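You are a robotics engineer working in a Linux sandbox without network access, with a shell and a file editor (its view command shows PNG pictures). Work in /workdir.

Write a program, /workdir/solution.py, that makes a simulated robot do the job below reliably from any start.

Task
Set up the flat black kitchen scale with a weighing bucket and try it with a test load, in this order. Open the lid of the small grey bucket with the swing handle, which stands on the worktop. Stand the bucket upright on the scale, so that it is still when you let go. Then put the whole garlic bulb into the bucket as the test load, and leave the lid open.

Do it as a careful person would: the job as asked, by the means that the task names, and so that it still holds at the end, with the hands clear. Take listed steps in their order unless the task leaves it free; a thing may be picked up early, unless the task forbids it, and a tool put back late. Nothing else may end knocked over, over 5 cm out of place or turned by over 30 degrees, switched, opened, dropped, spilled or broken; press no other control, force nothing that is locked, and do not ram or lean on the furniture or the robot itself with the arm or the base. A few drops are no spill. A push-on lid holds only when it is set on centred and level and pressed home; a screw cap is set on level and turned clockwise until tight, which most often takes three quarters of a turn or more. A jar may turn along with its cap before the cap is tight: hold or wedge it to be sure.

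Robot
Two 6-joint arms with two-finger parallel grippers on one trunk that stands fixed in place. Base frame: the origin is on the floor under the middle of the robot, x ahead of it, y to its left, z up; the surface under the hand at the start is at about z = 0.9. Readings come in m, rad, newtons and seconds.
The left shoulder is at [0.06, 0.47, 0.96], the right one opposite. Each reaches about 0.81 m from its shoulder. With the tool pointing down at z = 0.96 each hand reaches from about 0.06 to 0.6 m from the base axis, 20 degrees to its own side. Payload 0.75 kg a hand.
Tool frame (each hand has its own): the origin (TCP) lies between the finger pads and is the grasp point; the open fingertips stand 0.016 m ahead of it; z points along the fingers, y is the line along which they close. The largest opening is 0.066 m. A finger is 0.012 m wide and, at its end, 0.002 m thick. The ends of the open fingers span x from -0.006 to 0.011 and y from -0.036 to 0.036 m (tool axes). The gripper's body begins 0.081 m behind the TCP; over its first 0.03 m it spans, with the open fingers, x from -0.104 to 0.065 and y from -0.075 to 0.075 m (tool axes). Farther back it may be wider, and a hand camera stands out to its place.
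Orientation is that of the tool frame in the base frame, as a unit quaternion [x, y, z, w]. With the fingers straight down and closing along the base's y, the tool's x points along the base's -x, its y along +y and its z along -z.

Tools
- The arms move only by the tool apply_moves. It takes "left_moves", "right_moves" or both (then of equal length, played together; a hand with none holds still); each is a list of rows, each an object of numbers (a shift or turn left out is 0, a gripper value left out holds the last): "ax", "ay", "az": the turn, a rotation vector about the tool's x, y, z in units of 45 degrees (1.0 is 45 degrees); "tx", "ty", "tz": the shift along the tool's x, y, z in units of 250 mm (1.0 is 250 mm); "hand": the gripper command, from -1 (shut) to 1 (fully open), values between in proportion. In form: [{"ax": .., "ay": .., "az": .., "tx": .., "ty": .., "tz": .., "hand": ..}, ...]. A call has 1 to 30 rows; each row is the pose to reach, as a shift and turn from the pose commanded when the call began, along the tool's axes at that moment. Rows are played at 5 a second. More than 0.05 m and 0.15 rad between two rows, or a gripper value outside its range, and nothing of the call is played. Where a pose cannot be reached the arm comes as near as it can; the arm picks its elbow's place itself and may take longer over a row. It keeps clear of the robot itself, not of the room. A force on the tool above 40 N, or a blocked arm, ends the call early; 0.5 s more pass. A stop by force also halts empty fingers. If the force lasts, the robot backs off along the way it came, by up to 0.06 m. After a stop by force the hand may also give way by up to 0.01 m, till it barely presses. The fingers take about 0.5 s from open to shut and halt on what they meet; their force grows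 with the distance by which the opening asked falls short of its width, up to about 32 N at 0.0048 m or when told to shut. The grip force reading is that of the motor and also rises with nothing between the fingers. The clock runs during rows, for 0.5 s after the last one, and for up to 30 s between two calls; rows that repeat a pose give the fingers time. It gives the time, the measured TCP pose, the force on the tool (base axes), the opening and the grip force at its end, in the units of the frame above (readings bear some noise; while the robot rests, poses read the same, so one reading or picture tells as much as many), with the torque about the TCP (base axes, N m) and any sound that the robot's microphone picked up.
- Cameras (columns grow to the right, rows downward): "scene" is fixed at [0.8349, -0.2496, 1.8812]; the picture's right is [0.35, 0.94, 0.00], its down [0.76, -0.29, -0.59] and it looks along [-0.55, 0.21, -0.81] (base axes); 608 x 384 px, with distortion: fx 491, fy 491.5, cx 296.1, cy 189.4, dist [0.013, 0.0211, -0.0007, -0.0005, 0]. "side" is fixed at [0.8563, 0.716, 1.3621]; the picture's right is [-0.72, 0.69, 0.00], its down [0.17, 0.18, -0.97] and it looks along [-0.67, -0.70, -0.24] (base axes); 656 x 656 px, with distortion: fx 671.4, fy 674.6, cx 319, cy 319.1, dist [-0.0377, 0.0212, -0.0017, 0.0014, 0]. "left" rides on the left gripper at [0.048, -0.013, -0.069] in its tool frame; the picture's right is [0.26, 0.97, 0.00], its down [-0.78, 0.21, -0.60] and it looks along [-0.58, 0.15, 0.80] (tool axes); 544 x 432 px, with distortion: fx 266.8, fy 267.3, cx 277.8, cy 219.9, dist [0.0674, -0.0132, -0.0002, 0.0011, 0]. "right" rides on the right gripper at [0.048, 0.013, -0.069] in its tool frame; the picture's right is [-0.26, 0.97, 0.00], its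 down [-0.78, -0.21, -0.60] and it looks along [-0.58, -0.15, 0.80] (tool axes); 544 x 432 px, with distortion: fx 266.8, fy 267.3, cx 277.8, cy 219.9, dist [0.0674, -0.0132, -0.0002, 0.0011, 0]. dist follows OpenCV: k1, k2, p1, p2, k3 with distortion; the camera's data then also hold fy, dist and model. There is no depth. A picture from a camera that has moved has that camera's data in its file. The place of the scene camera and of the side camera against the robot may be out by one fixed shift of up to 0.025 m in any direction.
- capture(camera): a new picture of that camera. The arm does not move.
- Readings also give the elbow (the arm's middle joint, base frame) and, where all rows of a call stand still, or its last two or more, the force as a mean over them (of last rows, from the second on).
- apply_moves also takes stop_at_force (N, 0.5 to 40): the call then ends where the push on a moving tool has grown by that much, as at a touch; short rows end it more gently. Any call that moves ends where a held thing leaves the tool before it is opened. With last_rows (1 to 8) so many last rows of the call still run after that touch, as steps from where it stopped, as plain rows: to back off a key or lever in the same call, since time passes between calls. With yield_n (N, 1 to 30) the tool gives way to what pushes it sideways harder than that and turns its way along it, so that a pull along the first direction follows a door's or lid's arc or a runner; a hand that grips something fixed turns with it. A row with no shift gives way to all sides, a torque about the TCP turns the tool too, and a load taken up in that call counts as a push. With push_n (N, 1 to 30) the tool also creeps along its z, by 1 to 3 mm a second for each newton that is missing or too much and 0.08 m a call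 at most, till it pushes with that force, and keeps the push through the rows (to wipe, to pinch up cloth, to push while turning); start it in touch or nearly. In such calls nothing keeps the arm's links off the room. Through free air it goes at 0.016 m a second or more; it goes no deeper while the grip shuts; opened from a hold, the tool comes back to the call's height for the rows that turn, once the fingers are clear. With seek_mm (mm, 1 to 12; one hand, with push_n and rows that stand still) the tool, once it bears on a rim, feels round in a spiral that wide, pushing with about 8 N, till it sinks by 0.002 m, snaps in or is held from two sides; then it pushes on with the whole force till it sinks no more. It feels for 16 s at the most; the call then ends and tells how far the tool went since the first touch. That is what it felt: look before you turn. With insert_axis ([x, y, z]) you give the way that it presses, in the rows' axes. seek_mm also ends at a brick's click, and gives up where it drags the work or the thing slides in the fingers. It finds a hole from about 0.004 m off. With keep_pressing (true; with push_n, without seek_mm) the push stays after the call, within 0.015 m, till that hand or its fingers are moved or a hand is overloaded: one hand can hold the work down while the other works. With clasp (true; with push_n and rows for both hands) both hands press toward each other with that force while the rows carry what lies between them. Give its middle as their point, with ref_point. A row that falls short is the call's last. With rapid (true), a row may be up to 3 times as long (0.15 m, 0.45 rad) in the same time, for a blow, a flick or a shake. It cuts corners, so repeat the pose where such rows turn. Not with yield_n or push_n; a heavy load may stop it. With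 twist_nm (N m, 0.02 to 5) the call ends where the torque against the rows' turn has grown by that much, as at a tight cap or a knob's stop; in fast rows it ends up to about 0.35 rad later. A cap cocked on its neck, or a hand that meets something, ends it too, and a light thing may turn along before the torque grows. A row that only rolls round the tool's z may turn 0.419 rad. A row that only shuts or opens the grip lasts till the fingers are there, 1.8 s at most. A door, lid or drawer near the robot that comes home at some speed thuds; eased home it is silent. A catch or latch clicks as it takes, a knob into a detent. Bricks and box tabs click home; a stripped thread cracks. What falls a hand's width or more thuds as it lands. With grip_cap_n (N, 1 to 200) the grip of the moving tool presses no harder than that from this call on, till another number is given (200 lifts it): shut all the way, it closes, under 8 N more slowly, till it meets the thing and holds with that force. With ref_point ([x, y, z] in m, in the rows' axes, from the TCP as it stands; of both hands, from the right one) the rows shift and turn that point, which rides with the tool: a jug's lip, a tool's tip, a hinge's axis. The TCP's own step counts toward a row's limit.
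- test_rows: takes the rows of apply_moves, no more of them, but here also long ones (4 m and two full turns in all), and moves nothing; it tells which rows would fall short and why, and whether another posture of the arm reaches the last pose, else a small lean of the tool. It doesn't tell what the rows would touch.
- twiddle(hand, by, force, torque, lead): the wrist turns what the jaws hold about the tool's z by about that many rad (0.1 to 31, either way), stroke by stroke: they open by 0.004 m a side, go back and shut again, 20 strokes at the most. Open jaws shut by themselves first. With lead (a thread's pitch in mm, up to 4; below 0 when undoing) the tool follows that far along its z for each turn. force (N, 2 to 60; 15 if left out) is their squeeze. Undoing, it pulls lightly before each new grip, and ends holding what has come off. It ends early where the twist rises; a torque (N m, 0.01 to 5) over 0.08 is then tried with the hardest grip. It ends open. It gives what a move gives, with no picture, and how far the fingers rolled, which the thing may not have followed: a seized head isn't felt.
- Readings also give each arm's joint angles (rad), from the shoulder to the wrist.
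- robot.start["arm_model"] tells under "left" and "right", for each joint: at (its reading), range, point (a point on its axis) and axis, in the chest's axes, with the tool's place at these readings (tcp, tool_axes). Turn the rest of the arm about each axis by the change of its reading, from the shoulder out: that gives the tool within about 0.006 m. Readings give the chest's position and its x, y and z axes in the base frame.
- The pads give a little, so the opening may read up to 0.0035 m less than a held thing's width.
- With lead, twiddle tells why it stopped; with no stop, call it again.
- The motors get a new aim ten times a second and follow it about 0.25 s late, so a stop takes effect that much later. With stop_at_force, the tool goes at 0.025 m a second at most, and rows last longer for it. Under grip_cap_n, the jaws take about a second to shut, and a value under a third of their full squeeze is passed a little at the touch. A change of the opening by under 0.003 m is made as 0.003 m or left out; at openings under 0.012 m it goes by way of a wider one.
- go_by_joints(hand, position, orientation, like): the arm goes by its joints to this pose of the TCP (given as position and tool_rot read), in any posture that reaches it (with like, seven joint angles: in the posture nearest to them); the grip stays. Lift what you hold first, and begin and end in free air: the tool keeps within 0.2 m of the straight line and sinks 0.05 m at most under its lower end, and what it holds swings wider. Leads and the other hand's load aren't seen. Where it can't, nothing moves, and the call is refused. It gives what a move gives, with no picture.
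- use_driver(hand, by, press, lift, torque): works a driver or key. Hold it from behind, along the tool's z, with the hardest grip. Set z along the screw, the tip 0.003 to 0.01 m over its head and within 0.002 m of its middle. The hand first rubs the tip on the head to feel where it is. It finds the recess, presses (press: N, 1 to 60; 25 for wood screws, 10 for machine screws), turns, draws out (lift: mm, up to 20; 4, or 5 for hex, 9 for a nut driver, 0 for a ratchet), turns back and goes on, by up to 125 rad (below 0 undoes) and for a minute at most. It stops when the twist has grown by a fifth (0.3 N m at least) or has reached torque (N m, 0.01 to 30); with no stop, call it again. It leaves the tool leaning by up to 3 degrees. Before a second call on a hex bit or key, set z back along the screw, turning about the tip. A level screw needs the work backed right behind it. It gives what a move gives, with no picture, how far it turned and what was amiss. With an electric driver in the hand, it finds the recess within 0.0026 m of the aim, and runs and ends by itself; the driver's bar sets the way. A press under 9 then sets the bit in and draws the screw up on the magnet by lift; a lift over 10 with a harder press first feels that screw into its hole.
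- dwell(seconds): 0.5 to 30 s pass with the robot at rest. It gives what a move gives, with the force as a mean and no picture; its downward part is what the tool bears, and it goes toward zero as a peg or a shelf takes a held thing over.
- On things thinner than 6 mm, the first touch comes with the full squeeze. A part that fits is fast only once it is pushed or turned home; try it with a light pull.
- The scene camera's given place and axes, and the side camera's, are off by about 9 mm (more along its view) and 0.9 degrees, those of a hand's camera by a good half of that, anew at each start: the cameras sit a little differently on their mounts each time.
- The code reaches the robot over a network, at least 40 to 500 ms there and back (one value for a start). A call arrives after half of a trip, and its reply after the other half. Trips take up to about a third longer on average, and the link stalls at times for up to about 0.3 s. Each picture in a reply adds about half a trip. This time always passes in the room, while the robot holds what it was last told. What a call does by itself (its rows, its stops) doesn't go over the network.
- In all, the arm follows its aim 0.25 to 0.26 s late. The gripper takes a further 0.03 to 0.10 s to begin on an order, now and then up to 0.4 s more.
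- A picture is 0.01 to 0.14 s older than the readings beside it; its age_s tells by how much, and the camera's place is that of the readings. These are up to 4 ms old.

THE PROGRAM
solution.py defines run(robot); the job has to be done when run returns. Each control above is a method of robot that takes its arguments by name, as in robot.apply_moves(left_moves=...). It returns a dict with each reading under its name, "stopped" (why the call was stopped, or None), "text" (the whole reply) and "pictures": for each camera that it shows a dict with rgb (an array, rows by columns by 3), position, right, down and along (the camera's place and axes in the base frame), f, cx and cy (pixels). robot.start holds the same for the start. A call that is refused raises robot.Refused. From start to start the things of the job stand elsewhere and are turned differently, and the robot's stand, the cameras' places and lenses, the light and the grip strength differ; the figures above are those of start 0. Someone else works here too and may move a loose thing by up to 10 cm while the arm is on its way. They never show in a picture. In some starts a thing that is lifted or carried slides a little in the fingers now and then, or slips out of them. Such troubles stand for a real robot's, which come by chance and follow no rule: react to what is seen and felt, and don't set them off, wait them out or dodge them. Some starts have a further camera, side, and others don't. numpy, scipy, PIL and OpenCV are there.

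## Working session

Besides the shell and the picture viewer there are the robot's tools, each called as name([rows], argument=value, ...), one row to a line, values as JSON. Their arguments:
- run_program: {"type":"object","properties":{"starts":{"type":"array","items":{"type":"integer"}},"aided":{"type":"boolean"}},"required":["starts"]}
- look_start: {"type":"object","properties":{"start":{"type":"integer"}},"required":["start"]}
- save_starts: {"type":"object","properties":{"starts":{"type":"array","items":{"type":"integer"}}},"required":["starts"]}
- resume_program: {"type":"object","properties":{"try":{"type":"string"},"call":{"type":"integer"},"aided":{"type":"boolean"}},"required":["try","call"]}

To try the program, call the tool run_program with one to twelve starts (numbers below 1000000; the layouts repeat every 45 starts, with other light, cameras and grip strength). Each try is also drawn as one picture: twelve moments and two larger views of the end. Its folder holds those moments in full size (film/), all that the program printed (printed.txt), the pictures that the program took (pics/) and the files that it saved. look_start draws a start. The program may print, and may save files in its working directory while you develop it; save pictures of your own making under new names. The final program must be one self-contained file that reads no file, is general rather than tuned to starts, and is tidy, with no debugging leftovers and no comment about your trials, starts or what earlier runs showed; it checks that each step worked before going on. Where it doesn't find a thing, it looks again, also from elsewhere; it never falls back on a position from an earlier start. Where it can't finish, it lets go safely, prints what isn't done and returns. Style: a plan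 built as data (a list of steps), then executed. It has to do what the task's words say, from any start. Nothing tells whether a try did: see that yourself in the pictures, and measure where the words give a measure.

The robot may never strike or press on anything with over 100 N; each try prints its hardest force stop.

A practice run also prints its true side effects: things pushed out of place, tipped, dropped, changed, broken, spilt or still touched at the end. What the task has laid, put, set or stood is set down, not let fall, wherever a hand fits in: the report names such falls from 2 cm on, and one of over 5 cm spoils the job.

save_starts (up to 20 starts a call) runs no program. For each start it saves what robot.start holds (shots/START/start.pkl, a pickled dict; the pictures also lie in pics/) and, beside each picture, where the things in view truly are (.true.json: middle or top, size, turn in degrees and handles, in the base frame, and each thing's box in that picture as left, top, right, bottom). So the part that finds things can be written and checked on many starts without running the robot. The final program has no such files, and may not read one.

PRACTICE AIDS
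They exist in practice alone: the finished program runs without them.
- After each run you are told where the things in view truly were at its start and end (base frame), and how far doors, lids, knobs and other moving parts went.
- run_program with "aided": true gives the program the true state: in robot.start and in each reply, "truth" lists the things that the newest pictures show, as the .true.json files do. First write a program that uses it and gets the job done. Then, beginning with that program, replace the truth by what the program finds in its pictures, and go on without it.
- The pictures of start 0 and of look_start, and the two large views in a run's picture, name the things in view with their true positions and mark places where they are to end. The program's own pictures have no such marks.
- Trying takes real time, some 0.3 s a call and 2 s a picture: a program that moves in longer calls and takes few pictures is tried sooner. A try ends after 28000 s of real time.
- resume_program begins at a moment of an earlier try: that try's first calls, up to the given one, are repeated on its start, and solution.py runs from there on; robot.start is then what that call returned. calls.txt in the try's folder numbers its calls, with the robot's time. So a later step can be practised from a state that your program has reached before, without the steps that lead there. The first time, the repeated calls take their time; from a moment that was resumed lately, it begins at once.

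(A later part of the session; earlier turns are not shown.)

resume_program(try="runs/015_start6", call=86, aided=true)

```text
start 6: the program ran to its end; ended at 148 s after 48 calls; force stops 0; side effects: none; picture: runs/017_start6/film.png
truly, at the start (base frame, m): food waste caddy lid middle [0.385, -0.059, 1.065], turned to -0.0 degrees (shut 0.0, open 108.0); food waste caddy middle [0.385, -0.058, 0.979], turned 1.0 degrees; kitchen scale pan top [0.512, 0.155, 0.918], turned -90.0 degrees; garlic bulb middle [0.525, 0.395, 0.926], turned 40.0 degrees; dish brush middle [0.378, -0.5, 0.92], turned -90.0 degrees; green bean middle [0.536, -0.407, 0.908], turned 88.0 degrees; green bean middle [0.561, -0.423, 0.924], turned -152.0 degrees; green bean middle [0.556, -0.382, 0.929], turned 22.0 degrees; green bean middle [0.547, -0.413, 0.908], turned -92.0 degrees; green bean middle [0.573, -0.451, 0.92], turned 18.0 degrees; green bean middle [0.573, -0.443, 0.921], turned 16.0 degrees; green bean middle [0.579, -0.399, 0.933], turned 24.0 degrees; green bean middle [0.58, -0.432, 0.93], turned -139.0 degrees; green bean middle [0.565, -0.407, 0.915], turned 126.0 degrees; green bean middle [0.581, -0.433, 0.922], turned 12.0 degrees; green bean middle [0.56, -0.404, 0.908], turned 97.0 degrees
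truly, at the end (base frame, m): food waste caddy lid middle [0.529, 0.131, 1.083], turned to -0.0 degrees (shut 0.0, open 108.0); food waste caddy middle [0.53, 0.132, 0.997], turned -42.0 degrees; garlic bulb middle [0.52, 0.16, 1.115], turned 18.0 degrees; food waste caddy handle middle [0.48, 0.077, 1.043], turned to 94.0 degrees (shut -94.0, open 94.0); kitchen scale middle [0.494, 0.155, 0.909], turned -90.0 degrees; kitchen scale tare button middle [0.408, 0.1, 0.919], slid to -0.0 (shut 0.0, open 0.002); kettle lid middle [0.891, 0.085, 1.115], turned to -0.0 degrees (shut 0.0, open 82.0); kettle switch middle [0.793, 0.032, 0.938], turned to 0.0 degrees (shut 0.0, open 14.0); dish brush middle [0.378, -0.5, 0.92], turned -90.0 degrees; baby corn middle [0.541, -0.261, 0.911], turned -85.0 degrees; baby corn middle [0.554, -0.258, 0.917], turned -84.0 degrees; baby corn middle [0.57, -0.278, 0.925], turned 19.0 degrees; green bean middle [0.556, -0.382, 0.929], turned 22.0 degrees; baby corn middle [0.578, -0.294, 0.922], turned 12.0 degrees; top kitchen unit drawer middle [0.574, 0.05, 0.776], slid to 0.0 (shut 0.0, open 0.643); baby corn middle [0.567, -0.244, 0.91], turned -62.0 degrees
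truly, parts that move: food waste caddy lid turns from 0 (shut) to 108 (open) degrees: -0 at the start, -0 to 108 on the way, -0 at the end; food waste caddy handle turns from -94 (shut) to 94 (open) degrees: 94 at the start, 94 to 94 on the way, 94 at the end; top kitchen unit drawer slides from 0 (shut) to 643 (open) mm: 0 at the start, 0 to 0 on the way, 0 at the end; kettle lid turns from 0 (shut) to 82 (open) degrees: -0 at the start, -0 to -0 on the way, -0 at the end; kettle switch turns from 0 (shut) to 14 (open) degrees: 0 at the start, 0 to 0 on the way, 0 at the end; kitchen scale tare button slides from 0 (shut) to 2 (open) mm: -0 at the start, -0 to -0 on the way, -0 at the end; tap lever turns from 0 (shut) to 40 (open) degrees: 0 at the start, 0 to 0 on the way, 0 at the end; tap spout turns from 0 (shut) to 60 (open) degrees: 0 at the start, 0 to 0 on the way, 0 at the end
87 see right q0.64 n400 strain 5 e 1.0
89 see right q0.73 n334 strain 1 e 1.1
best 0 1 slack 0.68 [ 1.1694  0.0532  1.1343 -0.5303  1.3046  1.1167]
92 see left q0.67 n139 strain 2 e 2.0
    left tcp in caddy [-0.001  -0.1121  0.2658] F [-3.5, 3.6, 2.7] w 0.0118 g 20.3
98 TRUTH [0.391, -0.057, 0.979] -5.0 tilt 0 lid 108.0 handle 94.0
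    left tcp in caddy [-0.0022 -0.1114  0.3021] F [-11.6, 18.6, -21.2] w 0.0118 g 19.5
100 TRUTH [0.394, -0.044, 1.007] -6.0 tilt 5 lid 108.0 handle 94.0
104 TRUTH [0.393, -0.048, 1.016] -5.0 tilt 3 lid 108.0 handle 94.0
107 TRUTH [0.525, 0.164, 1.026] -33.0 tilt 4 lid 108.0 handle 94.0
    left tcp in caddy [ 0.0025 -0.1159  0.2739] F [25.7, -4.8, 10.9] w 0.0118 g 20.4
109 TRUTH [0.523, 0.162, 1.0] -34.0 tilt 3 lid 108.0 handle 94.0
    left tcp in caddy [ 0.003  -0.1162  0.2678] F [25.3, -5.5, 11.4] w 0.0118 g 19.9
111 TRUTH [0.517, 0.16, 0.997] -34.0 tilt 0 lid 107.2 handle 94.0
114 TRUTH [0.517, 0.159, 0.997] -34.0 tilt 0 lid 108.0 handle 94.0
116 TRUTH [0.517, 0.159, 0.997] -34.0 tilt 0 lid 108.0 handle 94.0
CHECKPOINT cp6 call 116
    left tcp in caddy [0.5244 0.3958 0.9239] F [-14.0, 1.1, 1.2] w 0.054 g 9.3
    left tcp in caddy [0.5214 0.396  1.1407] F [-14.7, 1.6, -10.7] w 0.054 g 9.3
{'name': 'garlic bulb', 'centre': [0.522, 0.395, 1.143], 'size': [0.056, 0.056, 0.051], 'yaw': 40.0, 'tilt': 0, 'foot_top_z': [1.117, 1.169]}
130 TRUTH [0.53, 0.132, 0.997] -42.0 tilt 0 lid 0.1 handle 94.0
{'name': 'garlic bulb', 'centre': [0.52, 0.16, 1.115], 'size': [0.056, 0.056, 0.051], 'yaw': 18.0, 'tilt': 0, 'foot_top_z': [1.089, 1.141]}
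['clock: 146.3', "left joints allow a turn about the tool's z of: [2.967, -3.142]", 'chest position: [-0.0002, -0.0, 0.96]', 'chest axes: [[1.0, 0.0, 0.0003], [0.0, 1.0, 0.0001], [-0.0003, -0.0001, 1.0]]']
134 TRUTH [0.53, 0.132, 0.997] -42.0 tilt 0 lid -0.0 handle 94.0
```

```bash
cd /workdir && ls && ls src exp tools runs && cat mk.sh && wc -l src/*.py exp/*.py tools/*.py && cat src/a_geom.py
```

```text
__pycache__
exp
mk.sh
pics
runs
shots
solution.py
src
start0
tools
view
exp:
base.py
bot2.py
dev.py
e1.py
e2.py
e3.py
e4.py
e5.py
mot.py
vis.py
x1.py
x2.py
x3.py
x4.py
x5.py
x6.py
x7.py
x8.py

runs:
003_start6
004_start20
005_start20
006_start20
007_start6
008_start6
009_start27
009_start6
009_start9
010_start6
011_start6
012_start6
013_start6
014_start6
015_start6
016_start6
017_start6

src:
a_geom.py
b_vision.py
c_things.py
d_survey.py
e_rig.py

tools:
bundle.py
cal_caddy.py
cal_fing.py
crop.py
errmodel.py
errmodel2.py
fitall.py
lag.py
lay.py
lib.py
lib2.py
mont.py
showfix.py
summ.py
t_survey.py
t_sweep.py
zoomtab.py
#!/bin/bash
cd /workdir; cat src/[a-e]_*.py exp/dev.py "$@" > solution.py; python3 -m py_compile solution.py
  132 src/a_geom.py
  262 src/b_vision.py
   51 src/c_things.py
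   96 src/d_survey.py
  205 src/e_rig.py
   82 exp/base.py
   31 exp/bot2.py
   54 exp/dev.py
   13 exp/e1.py
   17 exp/e2.py
   15 exp/e3.py
   18 exp/e4.py
   27 exp/e5.py
   31 exp/mot.py
  193 exp/vis.py
   17 exp/x1.py
   11 exp/x2.py
   14 exp/x3.py
   12 exp/x4.py
   15 exp/x5.py
   17 exp/x6.py
   16 exp/x7.py
   19 exp/x8.py
   19 tools/bundle.py
   28 tools/cal_caddy.py
   51 tools/cal_fing.py
   16 tools/crop.py
   19 tools/errmodel.py
   16 tools/errmodel2.py
   12 tools/fitall.py
   17 tools/lag.py
    5 tools/lay.py
   19 tools/lib.py
   22 tools/lib2.py
   16 tools/mont.py
    6 tools/showfix.py
   12 tools/summ.py
   13 tools/t_survey.py
   14 tools/t_sweep.py
   15 tools/zoomtab.py
 1648 total
import cv2
import numpy as np
from numpy.linalg import inv, norm
from scipy.spatial import ConvexHull
from scipy.spatial.transform import Rotation

# ---------------------------------------------------------------- geometry

DEG = np.pi / 180
UP = np.array([0.0, 0.0, 1.0])


def unit(v):
    return np.asarray(v, float) / norm(v)


def wrap(angle):
    return (angle + np.pi) % (2 * np.pi) - np.pi


def rx(a):
    c, s = np.cos(a), np.sin(a)
    return np.array([[1, 0, 0], [0, c, -s], [0, s, c]])


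def ry(a):
    c, s = np.cos(a), np.sin(a)
    return np.array([[c, 0, s], [0, 1, 0], [-s, 0, c]])


def rz(a):
    c, s = np.cos(a), np.sin(a)
    return np.array([[c, -s, 0], [s, c, 0], [0, 0, 1]])


def frame(R=None, p=(0, 0, 0)):
    T = np.eye(4)
    T[:3, 3] = p
    if R is not None:
        T[:3, :3] = R
    return T


def shift(*p):
    return frame(None, p)


def carry(T, points):
    return np.asarray(points, float) @ T[:3, :3].T + T[:3, 3]


def step(x):
    """The frame of six numbers: a shift and a rotation vector."""
    return frame(cv2.Rodrigues(np.array(x[3:], float))[0], x[:3])


def twist(T):
    """The six numbers of a frame."""
    R = T[:3, :3]
    v = np.array([R[2, 1] - R[1, 2], R[0, 2] - R[2, 0], R[1, 0] - R[0, 1]]) / 2
    if np.trace(R) < 0:
        return np.r_[T[:3, 3], Rotation.from_matrix(R).as_rotvec()]
    return np.r_[T[:3, 3], v * np.arctan2(norm(v), (np.trace(R) - 1) / 2) / max(norm(v), 1e-12)]


def blend(A, B, t):
    return A @ step(twist(inv(A) @ B) * t)


def standing(x, y, yaw, z):
    return frame(rz(yaw), (x, y, z))


def heading(v):
    return np.arctan2(v[1], v[0])


def lean(T):
    return np.arccos(np.clip(T[2, 2], -1, 1))


def tool(azimuth, tilt, roll=0.0):
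    """Fingers leaning by tilt from straight down toward azimuth, rolled about their own axis."""
    return rz(azimuth) @ ry(np.pi - tilt) @ rz(roll)


# ---------------------------------------------------------------- the arms' build

HANDS = ("left", "right")
SHOULDER = {"left": np.array([0.06, 0.47, 0.96]), "right": np.array([0.06, -0.47, 0.96])}
SENSE = {"left": -1, "right": 1}
UPPER_ARM, FOREARM, WRIST_TO_TCP, ELBOW_SET = 0.30585, 0.3, 0.1997, 0.196
LOW = np.array([-3.054, -1.815, 0.035, -3.054, -1.8326, -3.054])
HIGH = np.array([3.054, 1.2217, 3.1067, 3.054, 2.199, 3.054])
OPEN = 0.066


def links(hand, q):
    """Elbow, wrist and tool frame at the joint angles q."""
    s = SENSE[hand]
    R = rz(s * q[0])
    elbow = SHOULDER[hand] + UPPER_ARM * (R @ ry(q[1] + ELBOW_SET))[:, 2]
    R = R @ ry(q[1] + q[2])
    wrist = elbow + FOREARM * R[:, 2]
    R = R @ rz(s * q[3]) @ ry(q[4]) @ rz(s * q[5])
    return elbow, wrist, frame(R, wrist + WRIST_TO_TCP * R[:, 2])


def forward(hand, q):
    return links(hand, q)[2]


def inverse(hand, T, bent):
    """Joint angles for one or many tool frames, with the wrist bent to the side given by the sign of
    bent. Out of reach, the elbow comes out stretched."""
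    R = T[..., :3, :3]
    x, y, z = np.moveaxis(T[..., :3, 3] - WRIST_TO_TCP * R[..., 2] - SHOULDER[hand], -1, 0)
    bend = (x * x + y * y + z * z - UPPER_ARM ** 2 - FOREARM ** 2) / (2 * UPPER_ARM * FOREARM)
    bend, swivel = np.arccos(np.clip(bend, -1, 1)), np.arctan2(y, x)
    rise = np.arctan2(np.hypot(x, y), z) - np.arctan2(FOREARM * np.sin(bend), UPPER_ARM + FOREARM * np.cos(bend))
    a, b, c, d = np.cos(swivel), np.sin(swivel), np.cos(rise + bend), np.sin(rise + bend)
    forearm = np.stack([a * c, b * c, -d, -b, a, 0 * a, a * d, b * d, c], -1).reshape(R.shape)
    M, s, g = forearm @ R, SENSE[hand], np.copysign(1, bent)
    return np.stack([s * swivel, rise - ELBOW_SET, bend + ELBOW_SET, s * np.arctan2(g * M[..., 1, 2], g * M[..., 0, 2]),
                     g * np.arccos(np.clip(M[..., 2, 2], -1, 1)), s * np.arctan2(g * M[..., 2, 1], -g * M[..., 2, 0])], -1)


def slack(q):
    """How far the joints are from their limits, a stretched elbow and a straight wrist (rad)."""
    limits = np.minimum(q - LOW, HIGH - q).min(-1)
    return np.minimum(limits, np.minimum(q[..., 2] - 0.45, np.abs(q[..., 4]) - 0.1))
```

```bash
cd /workdir && cat src/b_vision.py src/c_things.py
```

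```text
# ---------------------------------------------------------------- fitting outlines to pictures

BINS = 12


class View:
    """A picture with its lens, ready for fitting outlines."""

    def __init__(self, picture):
        self.rgb = np.ascontiguousarray(picture["rgb"])
        self.focal = np.array([picture["f"], picture.get("fy", picture["f"])])
        self.centre = np.array([picture["cx"], picture["cy"]])
        self.dist = np.array(picture.get("dist", np.zeros(5)), float)
        self.tone = np.log(self.rgb.astype(np.float32).mean(2) + 25)
        self.soft = cv2.GaussianBlur(self.tone, (0, 0), 0.7)
        self.free = np.ones(self.tone.shape, np.uint8)
        self.maps = {}

    def pixels(self, P):
        xy = np.clip(P[..., :2] / np.maximum(P[..., 2:], 0.005), -1.6, 1.6)
        x, y = xy[..., 0], xy[..., 1]
        r = x * x + y * y
        k1, k2, p1, p2, k3 = self.dist
        g = 1 + r * (k1 + r * (k2 + r * k3))
        bent = [x * g + 2 * p1 * x * y + p2 * (r + 2 * x * x), y * g + p1 * (r + 2 * y * y) + 2 * p2 * x * y]
        return np.stack(bent, -1) * self.focal + self.centre

    def cell(self, px):
        rows, cols = self.tone.shape
        i = np.round(px).astype(int)
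        return np.clip(i[..., 1], 0, rows - 1), np.clip(i[..., 0], 0, cols - 1)

    def usable(self, px, border=3):
        last = np.array(self.tone.shape[::-1]) - 1
        return ((px > border) & (px < last - border)).all(-1) & (self.free[self.cell(px)] > 0)

    def cover(self, P):
        """Leaves out what the convex body with the corners P (camera frame) hides."""
        hull = cv2.convexHull((P[:, :2] / np.maximum(P[:, 2:], 0.004)).astype(np.float32))[:, 0]
        rim = np.vstack([np.linspace(a, b, 30) for a, b in zip(hull, np.roll(hull, -1, 0))])
        rim = np.round(self.pixels(np.c_[rim, np.ones(len(rim))])).astype(np.int32)
        cv2.fillPoly(self.free, [rim], 0)
        cv2.polylines(self.free, [rim], True, 0, 8)

    def edges_across(self, px, normal, reach, sign, faint):
        """Places and strengths of the edges that each normal crosses within reach pixels."""
        d = np.arange(-reach - 1, reach + 1.01, 0.5)
        line = px[:, None] + d[None, :, None] * normal[:, None]
        beside = np.array([-1.5, 0, 1.5])[None, None, :, None] * (normal[:, ::-1] * [-1, 1])[:, None, None]
        at = (line[:, :, None] + beside).reshape(len(px), -1, 2).astype(np.float32)
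        tone = cv2.remap(self.soft, at[..., 0], at[..., 1], cv2.INTER_LINEAR, borderMode=cv2.BORDER_REPLICATE)
        tone = tone.reshape(len(px), len(d), 3).mean(2)
        rise = (tone[:, 2:] - tone[:, :-2]) * self.usable(line[:, 1:-1], 1)
        rise = np.where(sign[:, None] == 0, np.abs(rise), np.maximum(rise * sign[:, None], 0))
        before, here, after = rise[:, :-2], rise[:, 1:-1], rise[:, 2:]
        peak = (here >= before) & (here > after)
        place = d[2:-2] + 0.25 * peak * (before - after) / np.minimum(before - 2 * here + after, -1e-9)
        return place, peak * here ** 2 / (here ** 2 + faint ** 2)

    def edge_maps(self, spread):
        """For each direction, how much an edge that runs that way stands out within spread pixels."""
        if spread not in self.maps:
            tone = cv2.GaussianBlur(self.tone, (0, 0), 1.1)
            gx, gy = cv2.Sobel(tone, -1, 1, 0) / 8, cv2.Sobel(tone, -1, 0, 1) / 8
            power, way = gx * gx + gy * gy, np.arctan2(gy, gx)
            power = power / (power + 0.016 ** 2) * self.free
            disc = cv2.getStructuringElement(cv2.MORPH_ELLIPSE, (2 * spread + 1,) * 2)
            maps = [cv2.dilate(power * np.cos(way - np.pi * i / BINS) ** 12, disc) for i in range(BINS)]
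            maps = np.array([cv2.GaussianBlur(m, (0, 0), 0.5 * spread + 0.3) for m in maps])
            self.maps[spread] = maps - 0.6 * maps.mean(0)
        return self.maps[spread]

    def colour(self):
        """Colour without brightness, against the picture's own grey."""
        if "colour" not in self.maps:
            c = np.log(cv2.GaussianBlur(self.rgb, (0, 0), 1.5).astype(np.float32) + 15)
            c -= c.mean(2, keepdims=True)
            self.maps["colour"] = c - np.median(c.reshape(-1, 3)[::7], axis=0)
        return self.maps["colour"]

    def plain(self):
        """How even and grey each place is, from 0 to 1."""
        if "plain" not in self.maps:
            tone = cv2.GaussianBlur(self.tone, (0, 0), 1.3)
            rough = cv2.blur(np.hypot(cv2.Sobel(tone, -1, 1, 0), cv2.Sobel(tone, -1, 0, 1)) / 8, (3, 3))
            self.maps["plain"] = np.exp(-(rough / 0.03) ** 2 - (norm(self.colour(), axis=2) / 0.2) ** 2)
        return self.maps["plain"]


class Shape:
    """A thing as convex parts. sign: 1 for a part darker than what is around it, 0 for either way.
    shortest: shorter edges of the part are left out. faces: points on its plain grey faces."""

    def __init__(self, parts, sign=0, shortest=0.0, faces=None):
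        self.parts, self.faces = parts, faces
        self.corners = np.vstack(parts)
        self.sign = np.broadcast_to(sign, len(parts))
        self.shortest = np.broadcast_to(shortest, len(parts))
        planes = [ConvexHull(part).equations for part in parts]
        self.planes = [p[np.unique(np.round(p, 3), axis=0, return_index=True)[1]] for p in planes]

    def points(self, marks, ahead=0.0):
        """Marks are rows of: first corner, second corner, share of the way between them, part."""
        a, b = self.corners[marks[:, 0].astype(int)], self.corners[marks[:, 1].astype(int)]
        return a + (b - a) * (marks[:, 2:3] + ahead)

    def hides(self, part, eye, P, inset=0.0007):
        planes = self.planes[part]
        rate = (P - eye) @ planes[:, :3].T
        t = -(planes[:, :3] @ eye + planes[:, 3] + inset) / np.where(np.abs(rate) < 1e-9, 1e-9, rate)
        return np.where(rate < 0, t, 0).max(1) < np.minimum(np.where(rate >= 0, t, 1).min(1), 1)

    def outline(self, view, T, gap=5):
        """Marks along the parts' outlines that no other part hides; T is the thing in the camera frame."""
        marks, first = [np.zeros((0, 4))], 0
        for k, part in enumerate(self.parts):
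            P = carry(T, part)
            if P[:, 2].min() > 0.008:
                xy = (P[:, :2] / P[:, 2:]).astype(np.float32)
                hull = cv2.convexHull(xy, returnPoints=False)[:, 0]
                hull = np.r_[hull, hull[0]]
                run = np.r_[0, np.cumsum(norm(np.diff(xy[hull], axis=0), axis=1))] * view.focal[0]
                at = np.arange(gap / 2, min(run[-1], 4000), gap)
                j = np.searchsorted(run, at) - 1
                a, b, share = hull[j], hull[j + 1], (at - run[j]) / (run[j + 1] - run[j])
                share = share * P[a, 2] / (share * P[a, 2] + (1 - share) * P[b, 2])
                long = norm(part[a] - part[b], axis=1) >= self.shortest[k]
                marks.append(np.c_[a + first, b + first, share, np.full(len(j), k)][long])
            first += len(part)
        marks, eye = np.vstack(marks), inv(T)[:3, 3]
        for k in range(len(self.parts)):
            marks = marks[~self.hides(k, eye, self.points(marks)) | (marks[:, 3] == k)]
        return marks


class Fit:
    """Draws a shape's outline onto a picture's edges, from the guess T and held by the belief
    (mean, covariance). quality: the share of the outline that lies on edges; count: its marks in view;
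    weight: what the picture alone says about the pose, and seen: the pose that it alone gives."""

    def __init__(self, view, shape, T, belief, blurs=(6, 4, 3, 2, 1.3, 1), faint=0.03, marks=None):
        self.T, self.quality, self.count, self.score = T, 0.0, 0, 0.0
        hold = inv(belief[1])
        for blur in blurs:
            used = shape.outline(view, T) if marks is None else marks
            used = used[view.usable(view.pixels(carry(T, shape.points(used))))]
            if len(used) < 10:
                return
            P = shape.points(used)
            px = view.pixels(carry(T, P))
            along = view.pixels(carry(T, shape.points(used, 0.01))) - px
            normal = along[:, ::-1] * [1, -1] / (norm(along, axis=1, keepdims=True) + 1e-12)
            sign = shape.sign[used[:, 3].astype(int)]
            place, strength = view.edges_across(px, normal, np.ceil(2.5 * blur + 1), sign, faint)
            moved = np.array([view.pixels(carry(T @ step(e * 1e-5), P)) for e in np.eye(6)])
            J = ((moved - px) * normal).sum(2).T / 1e-5
            x, off = np.zeros(6), twist(inv(belief[0]) @ T)
            for _ in range(6):
                pull = strength * np.exp(-0.5 * ((place - (J @ x)[:, None]) / blur) ** 2)
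                total = pull.sum(1)
                miss = (pull * place).sum(1) / (total + 1e-9) - J @ x
                w = total / (total + 0.3) / (4 * blur * blur)
                weight, drift = J.T @ (J * w[:, None]), J.T @ (w * miss)
                change = np.linalg.solve(weight + hold, drift - hold @ (x + off))
                x, drift = x + change, drift - weight @ change
            T = T @ step(x)
        self.T, self.quality, self.count, self.weight = T, pull.max(1).mean(), len(used), weight
        self.seen = T @ step(np.linalg.solve(weight + np.diag([1e3] * 3 + [30] * 3), drift))
        self.strain = (x + off) @ hold @ (x + off)
        self.score = self.quality * self.count / (self.count + 30) - 0.002 * self.strain


def rate(view, shape, anchor, poses, spread, n=90):
    """How well the outline that the shape has at anchor lies on edges at each of many like poses."""
    marks = shape.outline(view, anchor, gap=2)
    if len(marks) < 10:
        return np.zeros(len(poses))
    marks = marks[np.linspace(0, len(marks) - 1, n).astype(int)]
    P = np.vstack([shape.points(marks), shape.points(marks, 0.02)])
    if shape.faces is not None:
        eye = inv(anchor)[:3, 3]
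        hidden = np.any([shape.hides(k, eye, shape.faces, 0.002) for k in range(len(shape.parts))], 0)
        P = np.vstack([P, shape.faces[~hidden]])
    px = view.pixels(P @ poses[:, :3, :3].transpose(0, 2, 1) + poses[:, None, :3, 3])
    rim, along, faces = px[:, :n], px[:, n:2 * n] - px[:, :n], px[:, 2 * n:]
    way = np.round((np.arctan2(along[..., 1], along[..., 0]) / np.pi + 0.5) * BINS).astype(int) % BINS
    ok = view.usable(rim)
    score = (view.edge_maps(spread)[(way, *view.cell(rim))] * ok).sum(1) / (0.7 * ok.sum(1) + 0.3 * n)
    ok = view.usable(faces)
    return score * ((view.plain()[view.cell(faces)] * ok).sum(1) + 1) / (ok.sum(1) + 2)


def best_few(poses, scores, keep, apart, turned):
    best = []
    for T in poses[np.argsort(-scores)[:600]]:
        if len(best) < keep and all(norm(T[:3, 3] - B[:3, 3]) > apart or norm(T[:3, 0] - B[:3, 0]) > turned
                                    for B in best):
            best.append(T)
    return best


def search(view, shape, belief, keep=4):
    """The best fit among poses drawn from a belief."""
    mean, cov = belief
    draws = np.random.default_rng(0).normal(size=(2500, 6)) @ np.linalg.cholesky(cov).T * 1.2
    poses = np.tile(np.eye(4), (len(draws), 1, 1))
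    poses[:, :3, :3], poses[:, :3, 3] = Rotation.from_rotvec(draws[:, 3:]).as_matrix(), draws[:, :3]
    poses = mean @ poses
    guesses = [mean] + best_few(poses, rate(view, shape, mean, poses, 4), keep, 0.008, 0.1)
    return max((Fit(view, shape, T, belief) for T in guesses), key=lambda fit: fit.score)


def sweep(view, eye, shape, centre, span, yaws, z, keep=6):
    """Poses in the camera frame where a thing might stand at height z, within span of centre."""
    C = inv(eye)
    far = norm(carry(C, [*centre, z]))
    gap = max(0.008, 5 * far / view.focal[0])
    spread = int(np.clip(round(0.55 * gap * view.focal[0] / far), 2, 7))
    grid = np.meshgrid(*[c + np.arange(-s, s + 1e-6, gap) for c, s in zip(centre, span)])
    grid = np.stack(grid, -1).reshape(-1, 2)
    poses, scores = [], []
    for yaw in yaws:
        places = np.tile(standing(0, 0, yaw, z), (len(grid), 1, 1))
        places[:, :2, 3] = grid
        poses.append(C @ places)
        scores.append(rate(view, shape, C @ standing(*centre, yaw, z), poses[-1], spread))
    return best_few(np.vstack(poses), np.concatenate(scores), keep, 0.025, 0.5)


def spread_of(*sigmas):
    return np.diag(np.square(sigmas))


# ---------------------------------------------------------------- the fingers in their camera

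FINGER = np.array([[-0.0207, 0.0053, -0.04], [-0.0013, 0, 0.0155], [0.0085, 0, 0.0155],
                   [0.0085, 0.002, 0.0155], [0.0203, 0.0243, -0.04]])
FINGER_ROOT = np.array([[-0.021, 0.004, -0.045], [0.025, 0.004, -0.045], [0.023, 0.012, -0.03],
                        [0.025, 0.03, -0.045], [-0.026, 0.007, -0.06], [-0.021, 0.03, -0.06]])
FINGER_MARKS = np.array([[5 * k + i, 5 * k + i + 1, share, k] for k in (0, 1)
                         for i, shares in ((0, np.linspace(0, 0.95, 24)), (1, np.linspace(0.2, 0.8, 8)),
                                           (3, np.linspace(0.03, 0.7, 24))) for share in shares])


def both_fingers(corners, width):
    one = corners + [0, width / 2, 0]
    return [one, one * [1, -1, 1]]


def find_mount(view, hand, width):
    """Where the hand's camera sits in the tool frame, from the fingers' edges in its picture."""
    s = SENSE[hand]
    along, right = unit([-0.578, -s * 0.155, 0.801]), unit([-s * 0.259, 0.966, 0])
    right = unit(right - along * (along @ right))
    drawn = frame(np.column_stack([right, np.cross(along, right), along]), [0.047, s * 0.0132, -0.0695])
    fingers = Shape([carry(inv(drawn), f) for f in both_fingers(FINGER, width)], sign=[1, -1])
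    loose = spread_of(0.004, 0.004, 0.008, 0.007, 0.007, 0.007)
    fits = [Fit(view, fingers, shift(0, 0, z), (shift(0, 0, z), loose), (20, 14, 10, 7, 5, 3, 2, 1.3, 1),
                0.12, FINGER_MARKS) for z in (0, -0.008, 0.008)]
    return drawn @ inv(max(fits, key=lambda fit: fit.quality).T)


# ---------------------------------------------------------------- the things

WORKTOP = 0.9


def ring(a, b, r, z, n=6):
    """Corners of a level rectangle of half sides a and b, rounded by r."""
    t = np.linspace(0, np.pi / 2, n)
    return np.vstack([np.c_[sx * (a - r) + r * np.cos(t + k * np.pi / 2), sy * (b - r) + r * np.sin(t + k * np.pi / 2),
                            np.full(n, z)] for k, (sx, sy) in enumerate([(1, 1), (-1, 1), (-1, -1), (1, -1)])])


def block(xs, ys, zs):
    return np.array([[x, y, z] for x in xs for y in ys for z in zs], float)


# The bucket's frame: origin under its middle, x along the lid's hinge, y toward the lid's tab.
RIM, LID_TOP, HINGE, PIVOT = 0.158, 0.1714, np.array([0, -0.07, 0.159]), np.array([0, 0, 0.13])
LID_OPEN, HANDLE_DOWN, HANDLE_LENGTH = 108 * DEG, 94 * DEG, 0.1023


def lid_frame(angle):
    return frame(rx(angle), HINGE) @ shift(*-HINGE)


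def handle_frame(angle):
    """z runs from the pivot to the crossbar; the angle counts from upright toward the hinge."""
    return frame(rx(angle), PIVOT)


def bucket_shape(lid=0.0, handle=HANDLE_DOWN):
    """Parts: wall, rim, lid, tab, the handle's two arms and crossbar and, with the lid up, the mouth."""
    wall = np.vstack([ring(0.0644, 0.0514, 0.0336, 0.001), ring(0.0761, 0.0634, 0.0341, 0.1488)])
    rim = np.vstack([ring(0.083, 0.07, 0.0404, z) for z in (0.1488, RIM)])
    slab = np.vstack([ring(0.0841 - d, 0.0711 - d, 0.04 - d, z) for d, z in (
        (0.0041, 0.1598), (0.0012, 0.161), (0, 0.1639), (0, 0.1673), (0.0012, 0.1702), (0.0041, LID_TOP))])
    tab = np.vstack([block((-0.0336, 0.0336), (0.068, 0.0759), (0.1607, 0.1677)),
                     block((-0.0336, 0.0336), (0.0779,), (0.1627, 0.1657))])
    strips = [block((s * 0.0902, s * 0.094), (-0.0061, 0.0061), (-0.0047, 0.09)) for s in (-1, 1)]
    strips.append(block((-0.08, 0.08), (-0.0061, 0.0061), (0.1004, 0.1042)))
    parts = [wall, rim] + [carry(lid_frame(lid), p) for p in (slab, tab)]
    parts += [carry(handle_frame(handle), p) for p in strips]
    top = np.vstack([ring(0.06, 0.048, 0.03, LID_TOP, 2), ring(0.03, 0.02, 0.01, LID_TOP, 1)])
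    faces = np.vstack([carry(lid_frame(lid), top), ring(0.067, 0.054, 0.034, 0.035, 3),
                       ring(0.071, 0.058, 0.034, 0.08, 3)])
    sign, shortest = [0, 0, 0, 0, 1, 1, 1, 0], [0, 0, 0, 0, 0.02, 0.02, 0.02, 0]
    if lid > 25 * DEG:
        parts.append(np.vstack([ring(0.074, 0.061, 0.032, RIM + z) for z in (0, 0.0002)]))
    return Shape(parts, sign[:len(parts)], shortest[:len(parts)], faces)
```

```bash
cd /workdir && cat src/d_survey.py src/e_rig.py
```

```text
# ---------------------------------------------------------------- one estimate from all pictures

class Shot:
    """A view with its camera's name and what the robot read for that camera's place."""

    def __init__(self, view, camera, read, q=None):
        self.view, self.camera, self.read, self.q = view, camera, read, q


class Survey:
    """Least squares over all fits: the things' places, and how far the cameras and the arms' joints,
    feet and hands truly are from what is read. A thing gets a new key each time it may have moved."""

    def __init__(self):
        self.x, self.sigma, self.anchor, self.mount, self.sights = {}, {}, {}, {}, []
        for hand in HANDS:
            self.add(hand, [0.014] * 3 + [0.035] * 3 + [0.003] * 3 + [0.005] * 3 + [0.001] * 3 + [0.004] * 3)
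        for camera in ("scene", "side"):
            self.add(camera, [0.018] * 3 + [0.015] * 3)

    def add(self, key, sigma):
        self.x[key], self.sigma[key], self.cov = np.zeros(len(sigma)), np.array(sigma, float), None

    def add_place(self, T, sigma):
        key = len(self.anchor)
        self.anchor[key] = T
        self.add(key, sigma)
        return key

    def place(self, key):
        return self.anchor[key] @ step(self.x[key])

    def foot(self, hand):
        return shift(*SHOULDER[hand]) @ step(self.x[hand][6:12]) @ shift(*-SHOULDER[hand])

    def true_tool(self, hand, q, read):
        x = self.x[hand]
        return self.foot(hand) @ forward(hand, q + x[:6]) @ inv(forward(hand, q)) @ read @ step(x[12:])

    def joints_for(self, hand, T, bent):
        """The joint readings at which the tool truly is at T."""
        return inverse(hand, inv(self.foot(hand)) @ T @ inv(step(self.x[hand][12:])), bent) - self.x[hand][:6]

    def eye(self, shot):
        if shot.camera in HANDS:
            return self.true_tool(shot.camera, shot.q, shot.read) @ self.mount[shot.camera]
        return shot.read @ step(self.x[shot.camera])

    def slices(self):
        ends = np.cumsum([len(x) for x in self.x.values()])
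        return {key: slice(end - len(x), end) for (key, x), end in zip(self.x.items(), ends)}

    def linearise(self, shot, key, about):
        """The thing's pose in the camera against about, and its slopes by all unknowns."""
        def miss():
            return twist(inv(self.eye(shot) @ about) @ self.place(key))
        here, at = miss(), self.slices()
        J = np.zeros((6, sum(len(x) for x in self.x.values())))
        for name in (shot.camera, key):
            for i in range(len(self.x[name])):
                self.x[name][i] += 1e-5
                J[:, at[name].start + i] = (miss() - here) / 1e-5
                self.x[name][i] -= 1e-5
        return here, J

    def note(self, shot, key, fit):
        floor = spread_of(*[0.0007] * 3, *[0.003] * 3)
        weight = fit.weight @ inv(np.eye(6) + floor @ fit.weight)
        self.sights.append((Shot(None, shot.camera, shot.read, shot.q), key, fit.seen, weight))
        self.solve()

    def solve(self):
        hold = 1 / np.concatenate(list(self.sigma.values())) ** 2
        start = np.concatenate(list(self.x.values()))
        lines = [(*self.linearise(shot, key, seen), weight) for shot, key, seen, weight in self.sights]
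        change = np.zeros(len(start))
        for turn in range(6):
            H, g = np.diag(hold), hold * start
            for miss, J, weight in lines:
                left = miss + J @ change
                trust = 1 / (1 + left @ weight @ left / 20) if turn else 1
                H, g = H + trust * J.T @ weight @ J, g + trust * J.T @ weight @ miss
            change = -np.linalg.solve(H, g)
        for key, at in self.slices().items():
            self.x[key] = start[at] + change[at]
        self.cov = inv(H)

    def belief(self, shot, key):
        """Mean and covariance of the thing's pose in the shot's camera frame."""
        if self.cov is None:
            self.solve()
        mean = inv(self.eye(shot)) @ self.place(key)
        J = self.linearise(shot, key, mean)[1]
        return mean, J @ self.cov @ J.T + spread_of(*[0.001] * 3, *[0.004] * 3)


# ---------------------------------------------------------------- room for the arms

FINGER_BALLS = np.array([[0.003, 0.001, 0.011, 0.006], [0.002, 0.004, 0, 0.009], [0.001, 0.008, -0.016, 0.013],
                         [0, 0.013, -0.04, 0.021], [0, 0.015, -0.065, 0.025]])
BODY_BALLS = np.array([[0, y, -0.1, 0.028] for y in (-0.055, -0.02, 0.02, 0.055)] + [
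    [-0.075, 0, -0.105, 0.036], [-0.04, 0, -0.12, 0.03], [0.045, 0, -0.088, 0.025],
    [0, 0, -0.145, 0.048], [0, 0, -0.2, 0.048]])
FINGERS = 2 * len(FINGER_BALLS)


def arm_balls(hand, q, width):
    """Balls (x, y, z, radius) that fill an arm: fingers, the gripper's body, forearm, upper arm."""
    elbow, wrist, T = links(hand, q)
    finger = FINGER_BALLS + [0, width / 2, 0, 0]
    grip = np.vstack([finger, finger * [1, -1, 1, 1], BODY_BALLS])
    grip[:, :3] = carry(T, grip[:, :3])
    bones = np.vstack([np.linspace(wrist, elbow, 7)[1:], np.linspace(elbow, SHOULDER[hand], 7)[1:4]])
    return np.vstack([grip, np.c_[bones, np.full(len(bones), 0.042)]])


class Box:
    def __init__(self, low, high, T=np.eye(4)):
        self.low, self.high, self.into = np.array(low), np.array(high), inv(T)

    def gap(self, balls):
        P = carry(self.into, balls[:, :3])
        out = np.maximum(self.low - P, P - self.high)
        return (norm(np.maximum(out, 0), axis=1) + np.minimum(out.max(1), 0) - balls[:, 3]).min()


class Balls:
    def __init__(self, balls):
        self.balls = balls

    def gap(self, balls):
        apart = norm(balls[:, None, :3] - self.balls[None, :, :3], axis=2)
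        return (apart - balls[:, None, 3] - self.balls[None, :, 3]).min()


def between(a, b, gap):
    """Even steps from a (left out) to b."""
    return list(np.linspace(a, b, int(np.abs(b - a).max() / gap) + 2)[1:])


def line(A, B):
    """Poses along the straight way from A (left out) to B."""
    turn = twist(inv(A) @ B)
    n = int(max(norm(turn[:3]) / 0.005, norm(turn[3:]) / 0.03)) + 1
    return [blend(A, B, (k + 1) / n) for k in range(n)]


# ---------------------------------------------------------------- moving and looking

class Trouble(Exception):
    """A step can't go on as planned."""


class Arm:
    """Moves one arm by true poses. It keeps track of the commanded pose, and leads the command by
    what the joints will trail through friction and weight."""

    def __init__(self, rig, hand):
        self.rig, self.hand = rig, hand
        self.way, self.trim = np.zeros(6), np.zeros(6)
        self.goal = self.q
        self.aim = self.read

    def reading(self, name):
        return self.rig.readings[self.hand + "_" + name]

    @property
    def read(self):
        return frame(Rotation.from_quat(self.reading("tool_rot")).as_matrix(), self.reading("position"))

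    @property
    def q(self):
        rough = np.delete(self.reading("joint angles"), 2)
        fine = inverse(self.hand, self.read, rough[4])
        return fine if np.abs(fine - rough).max() < 0.05 else rough

    @property
    def pose(self):
        return self.rig.survey.true_tool(self.hand, self.q, self.read)

    @property
    def width(self):
        return self.reading("width")

    def balls(self, q=None, width=None):
        q = self.q if q is None else q
        return arm_balls(self.hand, q + self.rig.survey.x[self.hand][:6], self.width if width is None else width)

    def joints(self, T, bent=None):
        return self.rig.survey.joints_for(self.hand, T, self.goal[4] if bent is None else bent)

    def command(self, q):
        elbow, wrist, T = links(self.hand, q)
        out = rz(SENSE[self.hand] * q[0])[:, 0]
        weight = (8.8 * elbow + 9.3 * wrist + 8.8 * carry(T, [0, 0, -0.125]) - 26.9 * SHOULDER[self.hand]) @ out
        lead = self.way * [0.002, 0.007 + 0.001 * abs(weight), 0.005, 0.004, 0.004, 0.004]
        return forward(self.hand, q + lead + self.trim - [0, 0.0023 * weight, 0, 0, 0, 0])

    def play(self, path, pace=0.04, rest=0, grip=None, **options):
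        """Runs through joint readings, by up to pace metres a row. Tells whether it got to the end."""
        poses = [self.aim]
        for q in path:
            self.way, self.goal = np.clip(self.way + (q - self.goal) / 0.004, -1, 1), q
            poses += line(poses[-1], self.command(q))
        rows = [self.aim]
        for T, after in zip(poses[1:], poses[2:]):
            ahead = twist(inv(rows[-1]) @ after)
            if norm(ahead[:3]) > pace or norm(ahead[3:]) > 3 * pace:
                rows.append(T)
        rows = rows[1:] + [poses[-1]] * (1 + rest)
        for first in range(0, len(rows), 30):
            part = rows[first:first + 30]
            if self.send([twist(inv(self.aim) @ T) for T in part], grip, **options):
                self.resume()
                return False
            self.aim = part[-1]
        return True

    def send(self, twists, grip=None, **options):
        rows = [dict(zip(("tx", "ty", "tz", "ax", "ay", "az"), map(float, t / ([0.25] * 3 + [np.pi / 4] * 3))))
                for t in twists]
        if grip is not None:
            rows = [dict(row, hand=2 * grip / OPEN - 1) for row in rows]
        self.rig.readings = self.rig.robot.apply_moves(**{self.hand + "_moves": rows}, **options)
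        return self.rig.readings["stopped"]

    def resume(self):
        """Takes up the commanded pose anew after the robot itself has changed it."""
        self.goal, self.way = self.q, np.zeros(6)
        self.aim = self.command(self.goal)

    def grip(self, width, **options):
        self.send([np.zeros(6)] * 3, width, **options)

    def glide(self, *poses, **options):
        """Straight from pose to pose."""
        here = self.rig.survey.true_tool(self.hand, self.goal, forward(self.hand, self.goal))
        path = self.joints(np.array([T for A, B in zip((here,) + poses, poses) for T in line(A, B)]))
        if slack(path).min() < -0.2 or np.abs(np.diff([self.goal, *path], axis=0)).max() > 0.6:
            raise Trouble("the " + self.hand + " arm can't follow a straight way")
        return self.play(path, **options)

    def settle(self, T, within=0.0015, tries=3):
        """Corrects what the arm rests off the pose T, in free air."""
        for _ in range(tries):
            self.trim, self.goal = self.trim + self.goal - self.q, self.q
            if norm(twist(inv(T) @ self.pose) * [1, 1, 1, 0.05, 0.05, 0.05]) < within:
                break
            self.glide(T)

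    def gap(self, q, obstacles, width=None, skip=0):
        balls = self.balls(q, width)[skip:]
        return min(thing.gap(balls) for thing in obstacles)

    def route(self, goal, obstacles, room=0.03):
        """Joint readings that lead to goal and keep off the obstacles, or None."""
        start, rng = self.goal, np.random.default_rng(1)
        ends = [(q, min(room, self.gap(q, obstacles)) - 0.003) for q in (start, goal)]

        def clear(a, b):
            return all(self.gap(q, obstacles) > min(room, *[g + 0.05 * np.abs(q - e).max() for e, g in ends])
                       for q in between(a, b, 0.06)[::-1])

        if clear(start, goal):
            return between(start, goal, 0.02)
        for wide in np.linspace(0.1, 0.9, 150):
            raised = rng.normal(size=6) * wide * [0.6, 0.5, 0.5, 0.5, 0.7, 0.3] - [0, wide / 2, 0, 0, 0, 0]
            corners = [start, start + raised, goal + raised, goal]
            if min(map(slack, corners[1:3])) > 0.05 and all(map(clear, corners, corners[1:])):
                return [q for a, b in zip(corners, corners[1:]) for q in between(a, b, 0.02)]
        return None

    def swing(self, goal, obstacles, **options):
        """Through free air to the joint readings goal."""
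        path = self.route(goal, obstacles)
        if path is None or not self.play(path, **options):
            raise Trouble("the " + self.hand + " arm finds no free way")


class Rig:
    def __init__(self, robot):
        self.robot, self.readings, self.survey = robot, robot.start, Survey()
        self.arms = {hand: Arm(self, hand) for hand in HANDS}
        for hand, arm in self.arms.items():
            self.survey.mount[hand] = find_mount(View(self.picture(hand)), hand, arm.width)

    def picture(self, camera):
        return self.robot.capture(camera=camera)["pictures"][camera]

    def shoot(self, camera):
        picture = self.picture(camera)
        view = View(picture)
        if camera in HANDS:
            arm = self.arms[camera]
            for finger in both_fingers(np.vstack([FINGER, FINGER_ROOT]), arm.width):
                view.cover(carry(inv(self.survey.mount[camera]), finger))
            return Shot(view, camera, arm.read, arm.q)
        axes = np.column_stack([picture["right"], picture["down"], picture["along"]])
        return Shot(view, camera, frame(Rotation.from_matrix(axes).as_matrix(), picture["position"]))
```

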